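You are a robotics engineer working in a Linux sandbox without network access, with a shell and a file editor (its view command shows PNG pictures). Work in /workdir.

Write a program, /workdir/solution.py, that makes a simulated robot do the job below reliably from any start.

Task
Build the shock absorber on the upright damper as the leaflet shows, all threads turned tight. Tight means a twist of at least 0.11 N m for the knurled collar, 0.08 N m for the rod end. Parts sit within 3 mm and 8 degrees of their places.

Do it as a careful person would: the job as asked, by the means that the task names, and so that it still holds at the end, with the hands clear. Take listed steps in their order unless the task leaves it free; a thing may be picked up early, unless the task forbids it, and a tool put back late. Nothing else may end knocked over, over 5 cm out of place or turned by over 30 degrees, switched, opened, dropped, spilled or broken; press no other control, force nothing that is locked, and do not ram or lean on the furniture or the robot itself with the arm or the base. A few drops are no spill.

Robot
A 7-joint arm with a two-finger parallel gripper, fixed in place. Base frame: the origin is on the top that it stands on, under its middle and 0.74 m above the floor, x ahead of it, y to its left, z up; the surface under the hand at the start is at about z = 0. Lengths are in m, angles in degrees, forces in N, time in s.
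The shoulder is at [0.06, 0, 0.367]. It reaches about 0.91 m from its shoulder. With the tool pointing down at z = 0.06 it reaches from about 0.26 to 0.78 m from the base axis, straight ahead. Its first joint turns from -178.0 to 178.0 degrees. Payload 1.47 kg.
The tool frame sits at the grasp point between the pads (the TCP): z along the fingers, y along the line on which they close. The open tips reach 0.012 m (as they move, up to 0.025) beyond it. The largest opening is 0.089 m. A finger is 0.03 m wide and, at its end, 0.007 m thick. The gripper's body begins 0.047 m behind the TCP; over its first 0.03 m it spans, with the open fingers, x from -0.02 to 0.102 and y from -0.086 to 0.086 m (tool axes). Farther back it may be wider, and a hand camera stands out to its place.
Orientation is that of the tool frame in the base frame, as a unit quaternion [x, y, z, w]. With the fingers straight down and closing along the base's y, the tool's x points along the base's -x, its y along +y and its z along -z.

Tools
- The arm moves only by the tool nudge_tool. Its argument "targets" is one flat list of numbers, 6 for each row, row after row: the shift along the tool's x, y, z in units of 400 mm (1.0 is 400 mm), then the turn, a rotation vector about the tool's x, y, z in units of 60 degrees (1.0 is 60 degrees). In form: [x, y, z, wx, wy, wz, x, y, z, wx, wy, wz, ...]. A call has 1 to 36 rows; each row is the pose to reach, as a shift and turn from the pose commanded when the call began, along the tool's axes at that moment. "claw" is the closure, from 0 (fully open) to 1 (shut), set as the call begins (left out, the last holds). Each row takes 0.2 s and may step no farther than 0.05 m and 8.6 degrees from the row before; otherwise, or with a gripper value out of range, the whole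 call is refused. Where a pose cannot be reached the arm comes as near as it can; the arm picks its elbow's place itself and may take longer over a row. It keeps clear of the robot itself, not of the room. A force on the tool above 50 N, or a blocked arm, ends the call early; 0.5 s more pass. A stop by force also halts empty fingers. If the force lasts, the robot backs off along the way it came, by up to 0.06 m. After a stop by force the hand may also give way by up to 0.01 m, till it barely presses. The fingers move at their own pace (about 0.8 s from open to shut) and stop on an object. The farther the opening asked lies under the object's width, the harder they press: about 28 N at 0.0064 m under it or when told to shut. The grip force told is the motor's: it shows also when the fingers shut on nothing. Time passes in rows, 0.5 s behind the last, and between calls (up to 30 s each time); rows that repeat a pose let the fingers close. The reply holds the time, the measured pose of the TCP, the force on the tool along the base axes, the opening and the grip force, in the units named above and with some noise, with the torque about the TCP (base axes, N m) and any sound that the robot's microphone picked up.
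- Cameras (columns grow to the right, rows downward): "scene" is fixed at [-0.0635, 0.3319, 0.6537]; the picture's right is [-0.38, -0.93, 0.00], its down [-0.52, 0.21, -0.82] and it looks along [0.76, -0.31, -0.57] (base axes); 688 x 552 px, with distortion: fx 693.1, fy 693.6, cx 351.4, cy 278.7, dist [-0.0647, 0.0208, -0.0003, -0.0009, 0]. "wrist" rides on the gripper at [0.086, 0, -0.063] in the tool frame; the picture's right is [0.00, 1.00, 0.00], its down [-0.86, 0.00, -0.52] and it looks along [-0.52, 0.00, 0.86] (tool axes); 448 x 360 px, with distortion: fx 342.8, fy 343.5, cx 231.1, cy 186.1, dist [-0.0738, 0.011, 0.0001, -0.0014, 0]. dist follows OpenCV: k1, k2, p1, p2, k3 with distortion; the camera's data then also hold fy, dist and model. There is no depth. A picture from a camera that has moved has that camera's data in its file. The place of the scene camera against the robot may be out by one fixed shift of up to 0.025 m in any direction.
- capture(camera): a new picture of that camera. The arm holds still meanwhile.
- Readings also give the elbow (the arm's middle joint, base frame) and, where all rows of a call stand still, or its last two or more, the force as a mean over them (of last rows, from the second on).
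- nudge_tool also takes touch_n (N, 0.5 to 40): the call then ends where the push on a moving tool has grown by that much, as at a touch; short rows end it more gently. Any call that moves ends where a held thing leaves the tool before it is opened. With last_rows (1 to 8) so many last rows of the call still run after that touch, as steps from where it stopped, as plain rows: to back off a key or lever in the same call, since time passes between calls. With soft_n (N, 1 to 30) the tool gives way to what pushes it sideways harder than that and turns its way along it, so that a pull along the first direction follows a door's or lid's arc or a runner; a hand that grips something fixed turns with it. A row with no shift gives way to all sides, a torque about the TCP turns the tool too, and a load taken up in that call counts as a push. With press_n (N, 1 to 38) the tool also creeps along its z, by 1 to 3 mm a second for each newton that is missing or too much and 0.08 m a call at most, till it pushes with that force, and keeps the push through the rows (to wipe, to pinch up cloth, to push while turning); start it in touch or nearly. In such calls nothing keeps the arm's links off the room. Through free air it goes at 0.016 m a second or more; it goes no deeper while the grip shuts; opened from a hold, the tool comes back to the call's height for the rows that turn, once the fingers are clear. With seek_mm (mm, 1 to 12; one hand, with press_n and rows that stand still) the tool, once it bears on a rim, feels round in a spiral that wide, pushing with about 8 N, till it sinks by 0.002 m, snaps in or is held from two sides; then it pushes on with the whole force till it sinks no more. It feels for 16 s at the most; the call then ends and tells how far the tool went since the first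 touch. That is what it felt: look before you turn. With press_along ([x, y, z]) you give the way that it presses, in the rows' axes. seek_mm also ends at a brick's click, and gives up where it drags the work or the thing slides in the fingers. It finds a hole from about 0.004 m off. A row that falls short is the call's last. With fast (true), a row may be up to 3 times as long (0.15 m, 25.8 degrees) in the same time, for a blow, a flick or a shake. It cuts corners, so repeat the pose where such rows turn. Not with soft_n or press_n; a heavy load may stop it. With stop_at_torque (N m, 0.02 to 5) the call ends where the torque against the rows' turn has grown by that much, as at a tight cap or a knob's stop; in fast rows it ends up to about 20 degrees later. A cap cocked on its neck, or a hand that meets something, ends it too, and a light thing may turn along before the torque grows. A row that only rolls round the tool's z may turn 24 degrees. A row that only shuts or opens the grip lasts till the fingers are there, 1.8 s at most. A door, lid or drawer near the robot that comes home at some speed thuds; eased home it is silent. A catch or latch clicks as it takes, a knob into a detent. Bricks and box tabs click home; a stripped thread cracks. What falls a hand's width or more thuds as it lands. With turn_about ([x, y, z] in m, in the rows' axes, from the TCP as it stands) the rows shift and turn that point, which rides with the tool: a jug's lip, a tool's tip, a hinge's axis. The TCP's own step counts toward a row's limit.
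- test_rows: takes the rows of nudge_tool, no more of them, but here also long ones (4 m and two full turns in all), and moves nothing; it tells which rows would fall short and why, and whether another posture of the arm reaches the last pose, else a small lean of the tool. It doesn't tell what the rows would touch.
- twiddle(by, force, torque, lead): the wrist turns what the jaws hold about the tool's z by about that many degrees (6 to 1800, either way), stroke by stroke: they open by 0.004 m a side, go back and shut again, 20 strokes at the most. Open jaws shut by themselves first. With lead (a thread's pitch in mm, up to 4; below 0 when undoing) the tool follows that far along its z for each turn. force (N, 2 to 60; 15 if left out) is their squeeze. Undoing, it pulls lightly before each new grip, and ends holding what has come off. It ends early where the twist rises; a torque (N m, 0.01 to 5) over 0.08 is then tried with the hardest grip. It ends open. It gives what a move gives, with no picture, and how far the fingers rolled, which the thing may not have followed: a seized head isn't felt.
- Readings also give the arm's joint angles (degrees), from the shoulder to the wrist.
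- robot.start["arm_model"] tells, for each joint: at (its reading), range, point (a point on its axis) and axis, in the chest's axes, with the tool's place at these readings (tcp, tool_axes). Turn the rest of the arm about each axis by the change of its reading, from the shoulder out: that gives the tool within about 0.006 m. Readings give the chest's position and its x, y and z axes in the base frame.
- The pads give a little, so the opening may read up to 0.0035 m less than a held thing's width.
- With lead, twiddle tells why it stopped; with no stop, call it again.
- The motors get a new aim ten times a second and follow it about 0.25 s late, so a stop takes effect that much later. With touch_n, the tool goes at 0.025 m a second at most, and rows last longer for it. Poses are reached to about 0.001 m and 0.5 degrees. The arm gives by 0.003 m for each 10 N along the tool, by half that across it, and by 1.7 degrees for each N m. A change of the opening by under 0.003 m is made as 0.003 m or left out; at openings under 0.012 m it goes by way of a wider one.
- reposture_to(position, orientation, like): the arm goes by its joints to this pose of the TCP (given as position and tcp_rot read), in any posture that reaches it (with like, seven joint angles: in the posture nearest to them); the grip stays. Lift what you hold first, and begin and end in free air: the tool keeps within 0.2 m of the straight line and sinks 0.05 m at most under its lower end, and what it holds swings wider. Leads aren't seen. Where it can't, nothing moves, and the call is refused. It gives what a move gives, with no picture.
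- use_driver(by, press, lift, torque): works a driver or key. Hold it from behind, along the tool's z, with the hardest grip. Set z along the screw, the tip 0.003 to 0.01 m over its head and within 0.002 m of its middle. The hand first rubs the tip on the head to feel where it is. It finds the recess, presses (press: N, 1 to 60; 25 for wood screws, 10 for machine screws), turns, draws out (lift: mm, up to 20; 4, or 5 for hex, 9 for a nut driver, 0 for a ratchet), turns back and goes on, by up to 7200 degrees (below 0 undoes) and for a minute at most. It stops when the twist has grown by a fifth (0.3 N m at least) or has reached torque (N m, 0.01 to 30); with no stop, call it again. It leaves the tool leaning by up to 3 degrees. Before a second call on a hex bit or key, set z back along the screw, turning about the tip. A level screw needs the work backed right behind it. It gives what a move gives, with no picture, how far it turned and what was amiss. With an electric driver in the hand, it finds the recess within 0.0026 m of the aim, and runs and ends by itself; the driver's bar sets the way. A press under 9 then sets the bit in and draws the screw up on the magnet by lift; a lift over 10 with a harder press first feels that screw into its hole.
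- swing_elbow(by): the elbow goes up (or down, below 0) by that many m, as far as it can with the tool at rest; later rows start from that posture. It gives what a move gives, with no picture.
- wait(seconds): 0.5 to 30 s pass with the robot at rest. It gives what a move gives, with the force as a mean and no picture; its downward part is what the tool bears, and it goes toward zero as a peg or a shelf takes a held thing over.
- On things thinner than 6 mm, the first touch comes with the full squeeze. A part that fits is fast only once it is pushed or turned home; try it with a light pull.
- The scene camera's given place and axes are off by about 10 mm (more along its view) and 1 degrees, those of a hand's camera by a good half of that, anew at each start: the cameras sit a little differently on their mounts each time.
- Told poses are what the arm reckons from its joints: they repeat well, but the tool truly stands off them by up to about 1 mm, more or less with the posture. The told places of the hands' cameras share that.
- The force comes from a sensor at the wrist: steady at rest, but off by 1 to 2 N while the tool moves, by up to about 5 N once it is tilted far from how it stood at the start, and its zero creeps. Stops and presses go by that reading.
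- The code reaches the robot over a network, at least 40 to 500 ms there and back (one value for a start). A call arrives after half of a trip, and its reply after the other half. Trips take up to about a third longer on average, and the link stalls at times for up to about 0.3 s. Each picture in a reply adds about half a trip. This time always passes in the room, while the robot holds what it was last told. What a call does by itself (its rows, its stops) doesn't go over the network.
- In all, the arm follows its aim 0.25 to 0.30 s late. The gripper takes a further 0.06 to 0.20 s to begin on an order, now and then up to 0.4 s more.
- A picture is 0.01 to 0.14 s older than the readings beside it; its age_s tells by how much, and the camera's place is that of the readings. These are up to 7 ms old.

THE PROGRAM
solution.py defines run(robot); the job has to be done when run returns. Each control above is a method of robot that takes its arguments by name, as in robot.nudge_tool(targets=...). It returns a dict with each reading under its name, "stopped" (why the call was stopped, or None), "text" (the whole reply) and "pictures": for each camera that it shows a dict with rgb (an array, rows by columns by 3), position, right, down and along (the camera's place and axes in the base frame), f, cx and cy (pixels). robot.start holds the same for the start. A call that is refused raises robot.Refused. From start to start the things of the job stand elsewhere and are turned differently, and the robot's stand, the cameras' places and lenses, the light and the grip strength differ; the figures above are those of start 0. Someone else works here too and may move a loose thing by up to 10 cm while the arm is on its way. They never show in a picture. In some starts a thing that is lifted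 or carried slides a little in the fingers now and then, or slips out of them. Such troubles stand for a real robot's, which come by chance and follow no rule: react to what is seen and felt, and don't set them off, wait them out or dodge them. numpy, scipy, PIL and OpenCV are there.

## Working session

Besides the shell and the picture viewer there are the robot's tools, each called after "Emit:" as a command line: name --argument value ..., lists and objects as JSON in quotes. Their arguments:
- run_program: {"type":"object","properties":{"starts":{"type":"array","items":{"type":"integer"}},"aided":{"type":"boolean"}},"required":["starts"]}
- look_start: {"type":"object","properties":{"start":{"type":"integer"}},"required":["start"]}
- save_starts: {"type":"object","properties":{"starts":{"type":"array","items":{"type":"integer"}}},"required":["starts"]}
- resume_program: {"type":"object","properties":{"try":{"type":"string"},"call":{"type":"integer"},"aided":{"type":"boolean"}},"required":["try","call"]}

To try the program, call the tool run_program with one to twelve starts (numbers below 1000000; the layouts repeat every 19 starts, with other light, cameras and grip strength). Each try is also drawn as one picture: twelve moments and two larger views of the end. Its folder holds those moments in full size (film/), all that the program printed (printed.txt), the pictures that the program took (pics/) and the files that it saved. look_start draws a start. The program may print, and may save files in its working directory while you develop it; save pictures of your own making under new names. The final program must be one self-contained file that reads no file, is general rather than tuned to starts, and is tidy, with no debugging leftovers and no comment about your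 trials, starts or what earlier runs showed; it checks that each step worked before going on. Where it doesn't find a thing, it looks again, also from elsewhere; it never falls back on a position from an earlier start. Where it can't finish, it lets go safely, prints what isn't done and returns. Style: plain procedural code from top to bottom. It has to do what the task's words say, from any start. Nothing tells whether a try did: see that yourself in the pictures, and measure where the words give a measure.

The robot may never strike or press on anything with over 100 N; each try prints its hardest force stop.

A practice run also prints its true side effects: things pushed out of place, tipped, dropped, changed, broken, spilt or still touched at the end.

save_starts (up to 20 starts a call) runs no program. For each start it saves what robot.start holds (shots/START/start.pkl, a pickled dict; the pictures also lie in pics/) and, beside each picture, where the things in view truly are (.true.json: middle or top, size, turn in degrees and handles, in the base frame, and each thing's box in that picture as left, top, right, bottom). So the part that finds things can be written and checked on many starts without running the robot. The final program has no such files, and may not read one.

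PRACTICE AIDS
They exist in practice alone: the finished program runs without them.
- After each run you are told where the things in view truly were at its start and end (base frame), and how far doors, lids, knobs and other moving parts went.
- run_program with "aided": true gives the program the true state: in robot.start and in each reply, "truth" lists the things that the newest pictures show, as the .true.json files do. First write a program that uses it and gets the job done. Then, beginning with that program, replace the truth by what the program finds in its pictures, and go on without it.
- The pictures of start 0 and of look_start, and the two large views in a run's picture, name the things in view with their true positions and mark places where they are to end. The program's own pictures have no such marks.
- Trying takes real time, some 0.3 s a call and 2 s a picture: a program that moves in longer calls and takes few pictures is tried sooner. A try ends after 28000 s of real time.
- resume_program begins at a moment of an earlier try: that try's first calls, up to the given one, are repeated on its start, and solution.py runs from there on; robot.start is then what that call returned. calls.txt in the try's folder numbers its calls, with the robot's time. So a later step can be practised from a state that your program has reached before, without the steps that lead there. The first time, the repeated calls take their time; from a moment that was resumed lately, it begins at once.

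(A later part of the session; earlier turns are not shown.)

```bash
cd /workdir && cat runs/048_start34/log.txt | cut -c1-300 | head -80; wc -l src/*.py
```

```text
c1 t2 swi 0 raise_elbow<find_damper {'by': 0.3} p [470.5  -8.6 318.5] yl 179.9 0.0 e [0.  0.2 0. ] F [0.1, -0.2, 0.0] T [0.04, 0.0, -0.01] w 0.0888 j [-135   15  137  130  -12   62 -172]  
c2 t3 nud 2 move<find_damper  p [470.   -8.2 369.7] yl 179.9 0.1 e [-0.5  0.6 -0.3] F [0.2, 0.1, -0.3] T [-0.01, 0.03, -0.01] w 0.0888 j [-133   18  137  123  -13   71 -170]  
c3 t6 nud 14 travel<find_damper  p [ 254.1 -267.1  369.2] yl 86.2 -0.2 e [ 0.1 -0.1 -0.8] F [0.5, -0.3, 0.0] T [0.05, 0.07, 0.01] w 0.0888 j [-160   57  129  133  -40   90 -100]  
c4 t8 swi 0 raise_elbow<travel<find_damper {'by': 0.3} p [ 253.8 -266.8  369.7] yl 85.9 -0.1 e [-0.2  0.2 -0.3] F [0.3, 0.1, -0.1] T [-0.01, 0.05, 0.0] w 0.0888 j [-174   45  135  135  -30   82 -110]  
c5 t12 nud 18 travel<find_damper  p [ 254.3 -267.   369.6] yl -54.0 -0.1 e [ 0.3 -0.  -0.4] F [0.0, -0.1, -0.1] T [0.03, 0.0, -0.01] w 0.0888 j [-161   56  129  134  -40   90   39]  
c6 t14 swi 0 raise_elbow<travel<find_damper {'by': 0.3} p [ 254.2 -267.   369.5] yl -53.9 -0.1 e [ 0.2 -0.  -0.5] F [0.2, 0.0, -0.1] T [0.01, 0.03, -0.01] w 0.0888 j [-171   47  134  135  -32   83   32]  
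c7 t15 nud 5 travel<find_damper  p [ 357.5 -408.4  330.5] yl -54.0 -14.7 e [0.1 0.1 0.1] F [0.2, 0.2, 0.6] T [0.01, 0.04, -0.02] w 0.0888 j [-140   42  101  121  -52   62   36]  
c8 t17 swi 0 raise_elbow<travel<find_damper {'by': 0.3} p [ 357.2 -408.5  330.2] yl -53.9 -14.9 e [-0.2 -0.  -0.2] F [0.3, -0.3, 0.2] T [0.05, 0.05, -0.02] w 0.0888 j [-158   12  107  124  -16   45   12]  
c9 PIC 000 wrist look<find_damper 
c10 t19 nud 3 travel<calibrate  p [ 368.9 -391.   299.8] yl -51.7 -0.0 e [-0.6  0.2 -0.2] F [-0.1, -0.4, 0.5] T [0.07, 0.0, -0.01] w 0.0888 j [-121   24   78  112  -26   65   19]  
c11 t20 swi 0 raise_elbow<travel<calibrate {'by': 0.3} p [ 369.8 -391.   299.6] yl -51.6 -0.1 e [ 0.3  0.2 -0.4] F [0.4, -0.1, -0.1] T [0.02, 0.06, 0.0] w 0.0888 j [-111   14   64  113  -15   61   11]  
c12 PIC 001 wrist look<calibrate 
c13 t22 nud 4 travel<calibrate  p [ 325.9 -336.1  170.3] yl -51.6 -0.2 e [-0.2  0.2  0.3] F [0.3, -0.2, 0.2] T [0.04, 0.05, -0.01] w 0.0888 j [-112   15   60  136  -22   38   16]  
c14 PIC 002 wrist look<calibrate 
c15 t25 nud 9 travel<calibrate  p [ 315.3 -364.3  170. ] yl 248.4 0.1 e [ 0.3 -0.1  0. ] F [0.2, -0.4, 0.2] T [0.04, 0.02, -0.01] w 0.0888 j [-101   15   46  133  -17   38   69]  
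c16 PIC 003 wrist look<calibrate 
c17 t28 nud 9 travel<calibrate  p [ 326.4 -336.1  170. ] yl 183.3 0.0 e [0.3 0.2 0. ] F [0.3, -0.3, -0.1] T [0.04, 0.03, -0.01] w 0.0888 j [-87   9  35 137  -9  36 132]  
c18 PIC 004 wrist look<calibrate 
c19 t30 nud 5 travel<calibrate  p [ 294.4 -360.3  280.3] yl 218.5 0.1 e [-0.3  0.8  0.3] F [0.4, 0.2, 0.1] T [-0.04, 0.06, -0.01] w 0.0888 j [-91  -5  33 130   4  55  82]  
c20 PIC 005 wrist look<calibrate 
c21 t34 nud 13 travel<calibrate  p [ 326.3 -335.9  219.7] yl -51.6 -19.9 e [ 0.2  0.4 -0.3] F [-0.5, -0.1, 0.1] T [0.05, -0.06, 0.01] w 0.0888 j [-78  -8  29 152  13  15 -10]  
c22 PIC 006 wrist look<calibrate 
c23 t37 nud 9 travel<calibrate  p [ 355.6 -332.1  170.3] yl 8.4 -0.2 e [-0.2 -0.1  0.3] F [0.1, 0.0, 0.0] T [0.0, 0.0, 0.0] w 0.0888 j [-83  12  34 134 -11  37 -49]  
c24 PIC 007 wrist look<calibrate 
c25 t40 nud 9 travel<calibrate  p [ 325.8 -335.9  170. ] yl 73.4 0.1 e [-0.3  0.4  0. ] F [0.3, 0.1, 0.2] T [-0.01, 0.04, 0.0] w 0.0888 j [ -92   10   40  137  -11   36 -117]  
c26 PIC 008 wrist look<calibrate 
c27 t42 nud 5 travel<calibrate  p [ 357.8 -310.9  280.2] yl 38.4 -0.2 e [0.3 0.6 0.2] F [0.3, 0.0, -0.3] T [0.0, 0.04, 0.0] w 0.0888 j [-88  -6  41 130   5  54 -88]  
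c28 PIC 009 wrist look<calibrate 
c29 t45 nud 13 travel<calibrate  p [ 363.7 -383.   189.2] yl -51.8 0.3 e [ 0.4  0.4 -0.8] F [0.3, 0.3, 0.0] T [-0.05, 0.04, -0.01] w 0.0888 j [-83  18  33 122 -13  44  10]  
c30 PIC 010 wrist look<calibrate 
  # calib 39 0.1827769385167528 0.782687122200656 [  0.0037  -0.0017   0.0033  -0.0047   0.0193  -0.0144 -44.6446  -0.0104  -0.0074] [ 0.3157 -0.3437  0.    ]
  # calib 39 0.1926849038263896 0.7985902639234439 [  0.0037  -0.0016   0.0033  -0.0045   0.0192  -0.0137 -44.6704   0.       0.    ] [ 0.3157 -0.3437  0.    ]
c31 t50 nud 12 travel<feel_rod<calibrate  p [ 316.  -343.3  175.1] yl 225.3 0.2 e [0.3 0.4 0.1] F [0.1, -0.3, -0.2] T [0.06, 0.01, 0.0] w 0.0888 j [-76   7  23 137  -4  36  84]  
c32 t52 nud 3 jaws<feel_rod<calibrate {'claw': 0.663} p [ 315.9 -343.4  175. ] yl 225.4 0.2 e [0.2 0.3 0. ] F [0.1, -0.3, -0.2] T [0.05, 0.01, 0.01] w 0.0296 j [-76   7  23 137  -4  36  84]  
c33 t54 nud 7 move<feel_rod<calibrate {'touch_n': 5} p [ 315.6 -343.5  144.8] yl 225.5 0.2 e [-0.1  0.2 -0.2] F [-0.1, -0.1, 0.0] T [0.01, -0.02, -0.01] w 0.0296 j [-78  12  24 138  -9  32  88]  
c34 t56 nud 3 jaws<feel_rod<calibrate {'claw': 1.0} p [ 315.1 -343.3  144.8] yl 225.4 0.3 e [-0.6  0.4 -0.2] F [-2.3, 0.9, 0.9] T [0.07, 0.04, 0.01] w 0.0048 j [-78  12  24 138  -9  32  88]  
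c35 t58 nud 2 feel_rod<calibrate  p [ 315.1 -343.3  144.8] yl 225.4 0.3 e [-0.6  0.4 -0.2] F [-2.3, 0.8, 1.1] T [0.08, 0.04, 0.01] w 0.0048 j [-78  12  24 138  -9  32  88]  
c36 t59 nud 3 jaws<feel_rod<calibrate {'claw': 0.663} p [ 316.  -343.3  144.7] yl 225.4 0.3 e [ 0.3  0.4 -0.3] F [0.1, -0.2, 0.1] T [0.04, 0.02, -0.01] w 0.0296 j [-78  12  24 137  -9  32  88]  
c37 t60 nud 1 move<rise<feel_rod<calibrate  p [ 316.  -343.2  174.5] yl 225.4 0.3 e [ 0.3  0.5 -0.5] F [0.0, 0.1, -0.1] T [-0.02, 0.0, 0.0] w 0.0296 j [-78   8  25 137  -5  36  85]  
c38 t63 nud 12 travel<feel_rod<calibrate  p [ 314.9 -343.1  174.6] yl -44.7 0.1 e [-0.3  0.1 -0.4] F [0.1, -0.3, 0.0] T [0.06, 0.02, -0.01] w 0.0296 j [-87   8  33 137  -8  37  -3]  
c39 t65 nud 3 jaws<feel_rod<calibrate {'claw': 0.663} p [ 314.9 -343.3  174.8] yl -44.8 -0.0 e [-0.3 -0.1 -0.2] F [0.2, -0.2, 0.0] T [0.05, 0.03, -0.01] w 0.0296 j [-87   8  33 137  -8  37  -3]  
c40 t67 nud 7 move<feel_rod<calibrate {'touch_n': 5} p [ 315.4 -342.7  145.1] yl -44.7 -0.0 e [0.2 0.5 0.1] F [0.1, -0.3, 0.0] T [0.05, 0.02, 0.0] w 0.0296 j [-85  13  31 138 -13  32   1]  
c41 t69 nud 3 jaws<feel_rod<calibrate {'claw': 1.0} p [ 315.1 -343.5  144.9] yl -44.8 -0.0 e [-0.1 -0.3 -0.1] F [-1.5, -1.9, 0.2] T [0.0, 0.0, -0.02] w 0.0048 j [-85  13  31 137 -13  32   1]  
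c42 t70 nud 2 feel_rod<calibrate  p [ 315.1 -343.5  144.9] yl -44.8 -0.0 e [-0.1 -0.3 -0.1] F [-1.6, -2.0, 0.2] T [0.01, 0.01, -0.03] w 0.0048 j [-85  13  31 137 -13  32   1]  
c43 t72 nud 3 jaws<feel_rod<calibrate {'claw': 0.663} p [ 315.3 -342.9  144.7] yl -44.8 -0.0 e [ 0.1  0.3 -0.3] F [0.2, -0.3, 0.0] T [0.04, 0.02, 0.0] w 0.0296 j [-85  13  31 138 -13  32   1]  
c44 t72 nud 1 move<rise<feel_rod<calibrate  p [ 315.2 -342.7  174.8] yl -44.8 -0.0 e [-0.   0.5 -0.2] F [0.4, 0.2, -0.2] T [-0.02, 0.07, 0.01] w 0.0296 j [-86   8  32 137  -7  36  -3]  
c45 t74 nud 3 jaws<feel_rod<calibrate {'claw': 0.0} p [ 315.4 -342.6  174.7] yl -44.8 -0.0 e [ 0.2  0.6 -0.3] F [0.2, -0.2, -0.1] T [0.04, 0.03, 0.0] w 0.0888 j [-86   8  32 137  -7  37  -3]  
  # calib 39 0.3100343087151174 1.895746945603321 [  0.0035  -0.002    0.0018  -0.0072   0.0199  -0.0084 -44.9503   0.      -0.    ] [ 0.315  -0.3434  0.    ]
c46 t77 nud 8 travel<overviews<survey  p [ 492.4 -527.4  338.8] yl -50.9 -15.0 e [ 0.1  0.3 -1.2] F [-0.2, -0.4, 0.2] T [0.07, -0.04, 0.01] w 0.0884 j [-70  34  28  77 -18  58  10]  
c47 t78 nud 1 move<settle<travel<overviews  p [ 492.5 -527.6  341.2] yl -50.5 -15.1 e [0.2 0.1 1.2] F [0.1, -0.5, 0.2] T [0.1, 0.01, -0.01] w 0.0888 j [-71  33  28  77 -18  58  10]  
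c48 t80 nud 1 move<settle<travel<overviews  p [ 491.8 -528.   339.7] yl -50.8 -15.1 e [-0.5 -0.3 -0.3] F [0.0, -0.2, 0.0] T [0.05, -0.02, 0.0] w 0.0888 j [-70  34  28  77 -18  59  10]  
c49 PIC 011 wrist look<survey 
c50 t82 nud 6 travel<overviews<survey  p [ 348.4 -387.9  339.7] yl -53.3 -15.0 e [-0.3  0.1 -0.3] F [-0.2, -0.1, 0.3] T [0.05, -0.03, 0.01] w 0.0888 j [-82  -9  28 128   6  45  -5]  
c51 PIC 012 wrist look<survey 
c52 t84 nud 6 travel<overviews<survey  p [ 200.9 -250.1  339.5] yl -60.6 -15.2 e [-0.3  0.5 -0.5] F [0.0, -0.2, 0.1] T [0.03, 0.0, -0.01] w 0.0888 j [-83 -55  19 159  21  61 -18]  
c53 t86 swi 0 raise_elbow<travel<overviews<survey {'by': 0.3} p [ 201.2 -250.4  339.8] yl -60.6 -15.1 e [-0.   0.2 -0.2] F [0.0, -0.3, 0.0] T [0.07, -0.01, -0.01] w 0.0888 j [-83 -55  19 159  21  61 -17]  
c54 PIC 013 wrist look<survey 
  # leaflet (np.float32(1.4649814), array([ 0.2245, -0.4085,  0.    ]), np.float64(-44.95031837251524))
  # survey {'short spring': ([612.9, -467.1, 11.0], np.float64(1.0), np.float64(0.3), np.float64(1.0)), 'long spring': ([383.3, -446.1, 24.0], np.float64(1.0), np.float64(0.4), np.float64(1.0)), 'spring cup': ([466.3, -251.1, 6.0], np.float64(1.0), np.float64(0.2), np.float64(1.0)), 'spring divider'
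  # way knurled collar (np.float64(-84.14629676395182), 0, 0.05)
c55 t96 nud 7 travel<inspect<fetch<fit  p [ 237.  -244.5   91.4] yl -84.0 0.1 e [ 0.   0.3 -0.1] F [0.1, 0.0, 0.2] T [0.01, 0.01, -0.01] w 0.0888 j [-102    7   43  162  -20   14   44]  
c56 t98 nud 3 jaws<inspect<fetch<fit {'claw': 0.438} p [ 236.6 -244.6   91.4] yl -84.1 0.1 e [-0.4  0.2 -0.1] F [0.1, 0.1, 0.4] T [-0.01, 0.01, 0.0] w 0.0496 j [-102    7   43  162  -20   14   44]  
c57 PIC 014 wrist look<scan<inspect<fetch<fit 
  # scan {'knurled collar': ([240.0, -247.2, 4.5], np.float64(1.0), np.float64(0.2), np.float64(1.0))}
c58 t101 nud 3 jaws<take<fetch<fit {'claw': 0.438} p [ 236.6 -244.6   91.4] yl -84.1 0.1 e [-0.4  0.2 -0.1] F [0.0, 0.1, 0.4] T [-0.02, 0.0, 0.0] w 0.0496 j [-102    7   43  162  -20   14   44]  
c59 t102 nud 1 travel<take<fetch<fit  p [ 239.5 -247.7   76.7] yl -84.1 0.1 e [-0.5 -0.5  0.2] F [-0.2, 0.0, 0.1] T [0.0, -0.02, 0.0] w 0.0496 j [-96  12  34 160 -33  12  54]  
c60 t106 nud 13 move<take<fetch<fit {'touch_n': 4} p [ 238.6 -247.6   26.4] yl -84.1 0.1 e [-1.4 -0.4 -0.1] F [-0.2, -0.2, -0.1] T [0.05, -0.04, 0.0] w 0.0496 j [-77  25  10 154 -60   5  76]  
c61 t108 nud 3 jaws<take<fetch<fit {'claw': 0.719} p [ 238.6 -247.5   26.4] yl -84.1 0.1 e [-1.4 -0.3 -0.1] F [-0.1, -0.1, 0.3] T [0.03, -0.04, 0.0] w 0.0332 j [-77  25  10 154 -60   5  76]  
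c62 PIC 015 wrist look<take<fetch<fit TRUE in hand [-0.5  0.5 21.4] tilt 0 yaw 53.0
c63 t109 nud 2 move<take<fetch<fit  p [ 239.1 -247.2   91.8] yl -84.1 -0.1 e [-0.9 -0.   0.3] F [0.1, -0.2, 0.0] T [0.03, 0.02, -0.01] w 0.0332 j [-104    7   44  162  -22   14   46]  
c64 t112 nud 9 travel<put_on<fit  p [ 314.8 -343.9  170.3] yl -45.0 0.0 e [-0.3 -0.4 -0.2] F [-0.1, -0.1, -0.1] T [0.01, -0.03, -0.01] w 0.0332 j [-106   12   52  137  -17   37    4]  
c65 PIC 016 wrist look<check_hold<put_on<fit TRUE in hand [ 0.2 -0.2 22.3] tilt 0 yaw 92.0
  # slide knurled collar 0.2
c66 t118 nud 21 move<touch_down<lower<put_on {'touch_n': 3} p [ 314.6 -344.5  100. ] yl -45.2 0.0 e [-0.5 -1.  11. ] F [0.1, 0.2, -0.2] T [-0.03, 0.02, -0.01] w 0.0328 j [-95  24  38 136 -33  28  16] STOP stopped in row 20: the force on the tool changed by as much as was asked; the commanded pose no
  # depth knurled collar 0.0734 [0.4 1.1] True
c67 t119 nud 3 lower<put_on<fit  p [ 315.  -344.4   99.5] yl -44.7 0.1 e [0.4 0.1 2. ] F [-0.5, 1.2, 4.2] T [0.1, 0.03, 0.0] w 0.0328 j [-95  24  38 136 -33  28  15]  
  # push [-1.2 -0.6 -4.3] 0.0729
c68 t120 nud 1 move<lower<put_on<fit  p [ 314.1 -342.9  100.3] yl -44.7 -0.0 e [-0.3  0.9  0.3] F [0.1, -0.1, -0.2] T [0.02, 0.0, -0.01] w 0.0328 j [-95  24  38 136 -33  28  15]  
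c69 t121 nud 3 move<touch_down<lower<put_on {'touch_n': 3} p [ 314.3 -342.8   88.9] yl -44.7 -0.0 e [-0.1  1.  -0.1] F [-0.1, -0.2, 0.2] T [0.02, -0.02, 0.0] w 0.0328 j [-93  26  36 136 -35  27  17]  
  # depth knurled collar 0.0623 [-1.   0.1] False
   68 src/a_head.py
  238 src/b_arm.py
  114 src/c_cam.py
  141 src/d_find.py
  208 src/e_parts.py
  289 src/f_handle.py
  239 src/g_build.py
   39 src/z_run.py
 1336 total
```

```bash
cd /workdir && cat src/a_head.py src/b_arm.py src/c_cam.py
```

```text
"""Builds the shock absorber on the upright damper, in the order that the leaflet shows."""
import contextlib
import itertools

import cv2
import numpy as np
from scipy.optimize import least_squares
from scipy.spatial.transform import Rotation

# The parts, in the leaflet's order (m). rings: the outline as (height, radius) from the part's
# lower end; width: what the jaws close on; tips: how high the fingertips hold it; seat: the height
# of its lower end on the damper; gap: the opening with which the fingertips press on its top.
PARTS = {
    'knurled collar': dict(hue=150, rings=[(0, .017), (.009, .017)], width=.034, tips=.0015, seat=.038),
    'short spring': dict(hue=272, rings=[(0, .013), (.022, .013)], width=.026, tips=.012, seat=.041, gap=.022),
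    'spring divider': dict(hue='white', rings=[(0, .016), (.009, .016)], width=.032, tips=.0015, seat=.060, gap=.024),
    'bump stop': dict(hue=304, rings=[(0, .0075), (.013, .0075)], width=.015, tips=.003, seat=.081, gap=.009),
    'long spring': dict(hue=209, rings=[(0, .013), (.048, .013)], width=.026, tips=.030, seat=.066, gap=.014),
    'spring cup': dict(hue=5, rings=[(0, .010), (.004, .015), (.012, .015)], width=.030, tips=.003, seat=.110, gap=.014),
    'rod end': dict(hue='black', rings=[(0, .006), (.008, .006)], width=.0105, tips=.013, seat=.128),
}
EYE_HEIGHT, EYE_RADIUS, EYE_THICKNESS = .0205, .0095, .0105    # the rod end's flat eye
ROD_TIP = .130
PLATE = np.array([.045, .032, .006])                           # half length, half width, top
SCREWS = np.array([[x, y, .007] for x in (-.0365, .0365) for y in (-.0235, .0235)])
LEAFLET_WIDTH, LEAFLET_DEPTH, LEAFLET_HEIGHT, LEAFLET_SLOPE = .42, .193, .265, 55.0
TIPPING_LEAN = 52                                              # of the hand, as it takes a lying part
SKEWS = (-30, -15, 15, 30)                                     # of the jaws against a lying part, at a pinch
SIDES = (0, 30, -30, 60, -60, 90, -90, 120, -120)              # yaws to try, from the most natural one
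CATCH = 17                                                     # the turn after which a thread has caught
UP = np.array([0.0, 0.0, 1.0])
DIRECTIONS = np.array([[np.cos(a), np.sin(a)] for a in np.radians(np.arange(0, 360, 10))])

S = {}    # what is known in this run: readings, aim, camera mount, damper, parts


def heading(angle):
    return np.array([np.cos(np.radians(angle)), np.sin(np.radians(angle)), 0.0])


def bearing(vector):
    return np.degrees(np.arctan2(vector[1], vector[0]))


def wrap(angle):
    return (angle + 180) % 360 - 180


def turn(axis, angle):
    return Rotation.from_rotvec(np.asarray(axis, float) * angle, degrees=True).as_matrix()


def turn_between(first, second):
    """Rotation vector in degrees from one orientation to another, in the first one's axes."""
    return Rotation.from_matrix(first.T @ second).as_rotvec(degrees=True)


def hand(yaw, lean=0.0):
    """Fingers down with the camera towards yaw; a positive lean lowers the camera's side."""
    return turn(UP, yaw) @ np.diag([1.0, -1.0, -1.0]) @ turn([0, 1, 0], -lean)


class Trouble(Exception):
    """A step that cannot be finished."""


class Slipped(Exception):
    """The held part has left the fingers."""


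# ---------------------------------------------------------------- the arm and the room around it

def forward(joints):
    """TCP, tool axes, and a point and the direction of each joint's axis."""
    model = S['model']
    axes, shift, points, directions = np.eye(3), np.zeros(3), [], []
    for axis, point, change in zip(model['axis'], model['point'], joints - model['at']):
        points.append(axes @ point + shift)
        directions.append(axes @ axis)
        spin = cv2.Rodrigues(axis * np.radians(change))[0]
        shift, axes = shift + axes @ (point - spin @ point), axes @ spin
    return (axes @ model['tcp'] + shift + S['chest'], axes @ model['tool_axes'].T,
            np.array(points) + S['chest'], np.array(directions))


def azimuth(place):
    return bearing(place - S['shoulder'])


def radius(place):
    return np.linalg.norm((place - S['shoulder'])[:2])


def yaw_lean(axes):
    yaw = bearing(axes[:, 1]) + 90
    return yaw, np.degrees(np.arctan2(-axes[:, 2] @ heading(yaw), -axes[2, 2]))


def posture(place, axes, easy=True):
    """Elbow-up joint angles for a pose, or None if it is not within (easy) reach."""
    towards = azimuth(place - 0.2 * axes[:, 2])
    joints = np.array([towards, 10, 0, 90, 0, 80, wrap(towards - yaw_lean(axes)[0])])
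    for _ in range(40):
        tcp, tool, points, directions = forward(joints)
        error = np.r_[place - tcp, 0.3 * tool @ np.radians(turn_between(tool, axes))]
        if np.linalg.norm(error) < 5e-4:
            free = 25 < joints[3] < 174 and (-20 if abs(joints[4]) < 5 else 15) < joints[5] < 160
            return joints if not easy or free and np.abs(joints[[0, 4, 6]]).max() < 160 else None
        slopes = np.delete(np.vstack([np.cross(directions, tcp - points).T, 0.3 * directions.T]), 2, 1)
        step = np.linalg.solve(slopes.T @ slopes + 1e-5 * np.eye(6), slopes.T @ error)
        joints += np.insert(np.degrees(step) * min(1, 0.4 / np.abs(step).max()), 2, 0)
    return None


def finger_length(opening):
    return np.interp(opening, [.035, .045, .060, .089], [.025, .0237, .0212, .0125])


def hand_points(opening):
    """Points that fill the fingers, body and camera, in the tool frame."""
    tip, y = finger_length(opening), opening / 2
    finger = [(-.0155, .0155, y, y + .007, tip - .011, tip, .006),
              (-.0155, .0155, y, y + .014, -.015, tip - .011, .008),
              (-.017, .017, y, y + .032, -.030, -.015, .012),
              (-.017, .017, .010, y + .048, -.085, -.032, .016)]
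    boxes = finger + [(a, b, -d, -c, e, f, g) for a, b, c, d, e, f, g in finger] + [
        (-.021, .029, -.05, .05, -.080, -.047, .017), (-.040, .040, -.05, .05, -.260, -.080, .030),
        (.060, .110, -.025, .025, -.100, -.063, .017), (.036, .085, -.015, .015, -.125, -.085, .020),
        (-.055, -.030, -.017, .017, -.118, -.081, .018)]
    grids = [np.meshgrid(*[np.linspace(box[k], box[k + 1], int((box[k + 1] - box[k]) / box[6]) + 2)
                           for k in (0, 2, 4)]) for box in boxes]
    return np.vstack([np.stack(grid, -1).reshape(-1, 3) for grid in grids])


def box_distance(points, middle, half, yaw=0.0):
    outside = np.abs((points - middle) @ turn(UP, yaw)) - half
    return np.linalg.norm(np.maximum(outside, 0), axis=1) + np.minimum(outside.max(1), 0)


def post_distance(points, place, size, top):
    aside, above = np.linalg.norm(points[:, :2] - place[:2], axis=1) - size, points[:, 2] - top
    return np.hypot(np.maximum(aside, 0), np.maximum(above, 0)) + np.minimum(np.maximum(aside, above), 0)


def fixture_gaps(points, damper=True):
    """Distance of each point from the robot's stand, the damper and the leaflet."""
    gaps = [box_distance(points, [0, .038, .0925], [.140, .173, .015]) - 0.002,
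            post_distance(points, np.zeros(2), .11, .08), post_distance(points, S['shoulder'], .09, .45)]
    if 'damper' in S and damper:
        gaps += [box_distance(points, S['damper'], PLATE, S['along']) - 0.001,
                 post_distance(points, S['damper'], .014, .084),
                 post_distance(points, S['damper'], .009, ROD_TIP + .002)]
        gaps += [post_distance(points, S['damper'], max(PARTS[name]['width'] / 2, EYE_RADIUS) + .001,
                               PARTS[name]['seat'] + length(name)) for name in S['fitted']]
    if 'leaflet' in S:
        foot, yaw = S['leaflet']
        along, front, height = ((points - foot) @ turn(UP, yaw)).T
        slope = np.radians(LEAFLET_SLOPE)
        gaps += [front + LEAFLET_DEPTH,
                 np.max([np.abs(along) - LEAFLET_WIDTH / 2, height - LEAFLET_HEIGHT,
                         front * np.sin(slope) + height * np.cos(slope)], 0) - 0.004]
    return np.min(gaps, 0)


def clearance(points, ignore=()):
    """Least distance from points to the fixtures and to the parts that lie about."""
    gaps = [fixture_gaps(points, 'damper' not in ignore)]
    for name, (middle, axes) in S['places'].items():
        if name not in ignore:
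            body = outline(name, middle, axes)
            size = np.linalg.norm((body - middle)[:, :2], axis=1).max()
            gaps.append(post_distance(points, middle, size, body[:, 2].max()) - 0.001)
    return np.min(gaps)


def room_at(place, axes, opening, ignore=()):
    return clearance(place + hand_points(opening) @ axes.T, ignore)


def reachable(place, axes):
    """The arm reaches the pose, with its forearm clear of the room."""
    joints = posture(place, axes)
    if joints is None:
        return False
    points = forward(joints)[2]
    forearm = np.linspace(points[3], place - 0.25 * axes[:, 2], 8)
    return clearance(forearm) > 0.065 and forearm[:, 2].min() > 0.08


def note(reply):
    S['at'] = np.array(reply['position'], float)
    S['axes'] = Rotation.from_quat(reply['tcp_rot']).as_matrix()
    S['force'], S['torque'] = np.array(reply['ft_force']), np.array(reply['torque'])
    S['joints'], S['width'] = np.array(reply['joint angles']), reply['grip_width']
    return not reply['stopped']


def follow(poses, **options):
    """Runs the TCP through (place, axes) poses; False if the arm stopped or fell short on the way."""
    for first in range(0, len(poses), 36):
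        place, axes = S['aim']
        rows = [np.r_[axes.T @ (p - place) / 0.4, turn_between(axes, a) / 60] for p, a in poses[first:first + 36]]
        S['aim'] = poses[first + len(rows) - 1]
        arrived = note(S['robot'].nudge_tool(targets=np.concatenate(rows).tolist(), **options))
        arrived = arrived and np.linalg.norm(S['at'] - S['aim'][0]) < 0.007
        if not arrived:
            S['aim'] = S['at'], S['axes']
        if S['held'] and abs(S['width'] - S['gripped']) > 0.004:
            raise Slipped()
        if not arrived:
            return False
    return True


def line(start, goal, step=0.04):
    twist = turn_between(start[1], goal[1])
    count = int(max(np.linalg.norm(goal[0] - start[0]) / step, np.linalg.norm(twist) / 8)) + 1
    return [(start[0] + (goal[0] - start[0]) * share, start[1] @ turn(twist, share))
            for share in np.arange(1, count + 1) / count]


def move(place, axes=None, step=0.04, **options):
    return follow(line(S['aim'], (place, S['aim'][1] if axes is None else axes), step), **options)


def rise(by):
    move(S['aim'][0] + by * UP)


def jaws(opening):
    S['opening'] = float(np.clip(opening, 0, 0.089))
    follow([S['aim']] * 3, claw=1 - S['opening'] / 0.089)


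def settle(place, axes, within=0.0012):
    """Corrects the aim till the measured pose is the wanted one."""
    for _ in range(3):
        if np.linalg.norm(S['at'] - place) < within and np.linalg.norm(turn_between(S['axes'], axes)) < 0.7:
            break
        S['aim'] = S['at'], S['axes']
        move(place, axes)


def arc(start, goal):
    """Poses along an even turn of all joints, which keeps the wrist off its limits and its dead point."""
    ends = [posture(*pose, easy=False) for pose in (start, goal)]
    if any(end is None for end in ends):
        return line(start, goal)
    ends[0][6] = S['joints'][6] + wrap(ends[0][6] - S['joints'][6])
    poses = [start]
    fine = [forward(joints)[:2] for joints in np.linspace(*ends, int(np.abs(ends[1] - ends[0]).max()) + 2)]
    for pose, after in zip(fine[:-1], fine[1:]):
        if np.linalg.norm(after[0] - poses[-1][0]) > 0.042 or np.linalg.norm(turn_between(poses[-1][1], after[1])) > 8:
            poses.append(pose)
    return poses[1:] + line(poses[-1], goal)


def route(place, axes):
    """The lowest way to a pose that keeps the hand, and what it holds, clear of everything."""
    start, points = S['aim'], hand_points(S['opening'])
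    if S['held']:
        points = np.vstack([points, outline(S['held'], *S['hold'])])
    ends = [p + points @ a.T for p, a in (start, (place, axes))]
    margin = min(0.012, *(clearance(end) - 0.001 for end in ends))
    floor = min(0.06, *(end[:, 2].min() - 0.004 for end in ends))
    poses = arc(start, (place, axes))
    for height in np.arange(max(start[0][2], place[2]), 0.40, 0.03):
        if all(clearance(p + points @ a.T) > margin and (p + points @ a.T)[:, 2].min() > floor for p, a in poses):
            break
        high = [(np.r_[p[:2], height], a) for p, a in (start, (place, axes))]
        poses = line(start, high[0]) + arc(*high) + line(high[1], (place, axes))
    return poses


def raise_elbow():
    """Keeps the elbow over the arm, where it meets neither a wall nor the leaflet."""
    across = heading(azimuth(S['at'] - 0.25 * S['axes'][:, 2]) + 90)
    if abs((forward(S['joints'])[2][3] - S['shoulder']) @ across) > 0.07:
        with contextlib.suppress(S['robot'].Refused):
            note(S['robot'].swing_elbow(by=0.3))


def mend_posture():
    """Brings a wound-up arm back to its usual posture, high above the table and away from the leaflet."""
    debug('! posture', np.round(S['joints']))
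    rise(max(0.3 - S['at'][2], 0))
    place = S['shoulder'] * [1, 1, 0] + 0.45 * heading(azimuth(S['damper'])) + 0.4 * UP
    place, axes = place + 0.08 * heading(S['leaflet'][1] + 90), hand(azimuth(place))
    move(place)
    with contextlib.suppress(S['robot'].Refused):
        note(S['robot'].reposture_to(position=place.tolist(), like=posture(place, axes, easy=False).tolist(),
                                     orientation=Rotation.from_matrix(axes).as_quat().tolist()))
    S['aim'] = S['at'], S['axes']


def travel(place, axes):
    for attempt in range(4):
        if 'leaflet' in S and (attempt == 2 or S['joints'][5] < -35):
            mend_posture()
        follow(route(place, axes))
        raise_elbow()
        if np.linalg.norm(S['at'] - place) < 0.004 and np.linalg.norm(turn_between(S['axes'], axes)) < 2:
            return settle(place, axes)
        debug('! travel off', np.round((S['at'] - place) * 1000, 1))
        S['aim'] = S['at'], S['axes']
    raise Trouble('the arm does not get to where it is needed')

# ---------------------------------------------------------------- pictures

def view_of(picture):
    rgb = cv2.GaussianBlur(picture['rgb'].astype(np.float32), (0, 0), 0.6) + 6
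    return dict(rgb=rgb, origin=np.array(picture['position'], float), fix=np.zeros(6),
                axes=np.array([picture['right'], picture['down'], picture['along']], float).T,
                matrix=np.array([[picture['f'], 0, picture['cx']],
                                 [0, picture.get('fy', picture['f']), picture['cy']], [0, 0, 1]]),
                dist=np.array(picture.get('dist', np.zeros(5)), float))


def camera_pose(view):
    fix = view['fix']
    return (view['origin'] + view['axes'] @ fix[:3],
            view['axes'] @ Rotation.from_rotvec(fix[3:]).as_matrix())


def project(view, points):
    origin, axes = camera_pose(view)
    local = (np.asarray(points) - origin) @ axes
    depth = np.maximum(local[..., 2], 1e-3)
    x, y = np.clip(local[..., 0] / depth, -1.5, 1.5), np.clip(local[..., 1] / depth, -1.5, 1.5)
    k1, k2, p1, p2, k3 = view['dist']
    r2 = x * x + y * y
    gain = 1 + r2 * (k1 + r2 * (k2 + r2 * k3))
    u = x * gain + 2 * p1 * x * y + p2 * (r2 + 2 * x * x)
    v = y * gain + p1 * (r2 + 2 * y * y) + 2 * p2 * x * y
    m = view['matrix']
    return np.stack([m[0, 0] * u + m[0, 2], m[1, 1] * v + m[1, 2]], -1)


def on_level(view, pixel, height):
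    """Where the ray through a pixel meets the given height."""
    origin, axes = camera_pose(view)
    x, y = cv2.undistortPoints(np.array([[pixel]], float), view['matrix'], view['dist'])[0, 0]
    ray = axes @ [x, y, 1.0]
    return origin + ray * (height - origin[2]) / min(ray[2], -1e-3)


def sample(view, image, points):
    """The image at a grid of points in the room; zero where they are out of the picture."""
    pixels = project(view, points).astype(np.float32)
    return cv2.remap(image, pixels[..., 0], pixels[..., 1], cv2.INTER_LINEAR)


def ring(radius, count=48):
    angles = np.arange(count) * 2 * np.pi / count
    return radius * np.stack([np.cos(angles), np.sin(angles), 0 * angles], -1)


def tints(rgb):
    """Logarithms of red over green, blue over green, and brightness."""
    logs = np.log(np.maximum(rgb, 1))
    return logs[..., 0] - logs[..., 1], logs[..., 2] - logs[..., 1], logs.mean(-1)


def tints_round(view, place, radii):
    """The median tints on rings round a place on the table, or None if they are out of the picture."""
    seen = sample(view, view['rgb'], np.array([ring(size) + place + 0.005 * UP for size in radii]))
    seen = seen[seen.min(-1) > 5]
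    return np.median(tints(seen), 1) if len(seen) > 70 else None


def spot_damper(view):
    """Rough place of the damper: a blue cap on a plate that is darker and greener than the table."""
    red, blue, _ = tints(view['rgb'])
    count, _, stats, middles = cv2.connectedComponentsWithStats((blue - red > 0.7).astype(np.uint8))
    best, least = None, 4.0
    for k in range(1, count):
        place = on_level(view, middles[k], 0.026) * [1, 1, 0]
        size = np.sqrt(stats[k, cv2.CC_STAT_AREA]) * np.linalg.norm(place - view['origin']) / view['matrix'][0, 0]
        plate, table = (tints_round(view, place, radii) for radii in ((.022, .026, .030), (.065, .075, .085)))
        if 0.2 < np.linalg.norm(place) < 0.9 and plate is not None and table is not None:
            misfit = np.linalg.norm((np.r_[plate - table, size] - [-.35, .1, -.3, .018]) / [.07, .04, .13, .004])
            if misfit < least:
                best, least = place, misfit
    return best


def spot_screws(view, place, yaws):
    """The plate's middle, its heading and the pixels of its screw heads (None where hidden)."""
    step, half = 0.0005, 190
    x, y = np.meshgrid(*2 * [np.arange(-half, half + 1) * step])
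    grid = np.stack([place[0] + x, place[1] + y, 0 * x + SCREWS[0, 2]], -1)
    flat = np.log(np.maximum(sample(view, np.ascontiguousarray(view['rgb'][..., 0]), grid), 6))
    disc = cv2.getStructuringElement(cv2.MORPH_ELLIPSE, (23, 23))
    heads = cv2.morphologyEx(cv2.GaussianBlur(flat, (0, 0), 1), cv2.MORPH_TOPHAT, disc)
    heads = np.minimum(heads, 0.6)
    spots = cv2.GaussianBlur(heads, (0, 0), 3) - cv2.GaussianBlur(heads, (0, 0), 9)
    reach, best = 70, (-1, None, None)
    for yaw, scale in itertools.product(yaws, np.arange(0.85, 1.16, 0.03)):
        offsets = np.rint(scale * SCREWS @ turn(UP, yaw).T / step).astype(int)[:, :2] + half - reach
        total = sum(spots[j:j + 2 * reach + 1, i:i + 2 * reach + 1] for i, j in offsets)
        _, score, _, corner = cv2.minMaxLoc(total)
        if score > best[0]:
            best = (score, yaw, offsets + corner)
    score, yaw, cells = best
    pixels = []
    for i, j in cells:
        patch = flat[j - 13:j + 14, i - 13:i + 14]
        rim = np.concatenate([patch[0], patch[-1], patch[:, 0], patch[:, -1]])
        _, labels = cv2.connectedComponents((patch > np.median(rim) + 0.4).astype(np.uint8))
        inner = [k for k in np.unique(labels[8:19, 8:19]) if k]
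        head = np.isin(labels, inner).astype(np.uint8)
        pixels.append(None)
        if head.any() and not (head[[0, -1]].any() or head[:, [0, -1]].any()):
            moments = cv2.moments(cv2.convexHull(cv2.findNonZero(head)))
            if 70 < moments['m00'] < 330:
                middle = np.array([moments['m10'], moments['m01'], 0]) / moments['m00']
                pixels[-1] = project(view, grid[j - 13, i - 13] + middle * step)
    middle = np.mean([grid[j, i] for i, j in cells], 0) * [1, 1, 0]
    return middle, yaw, pixels
```

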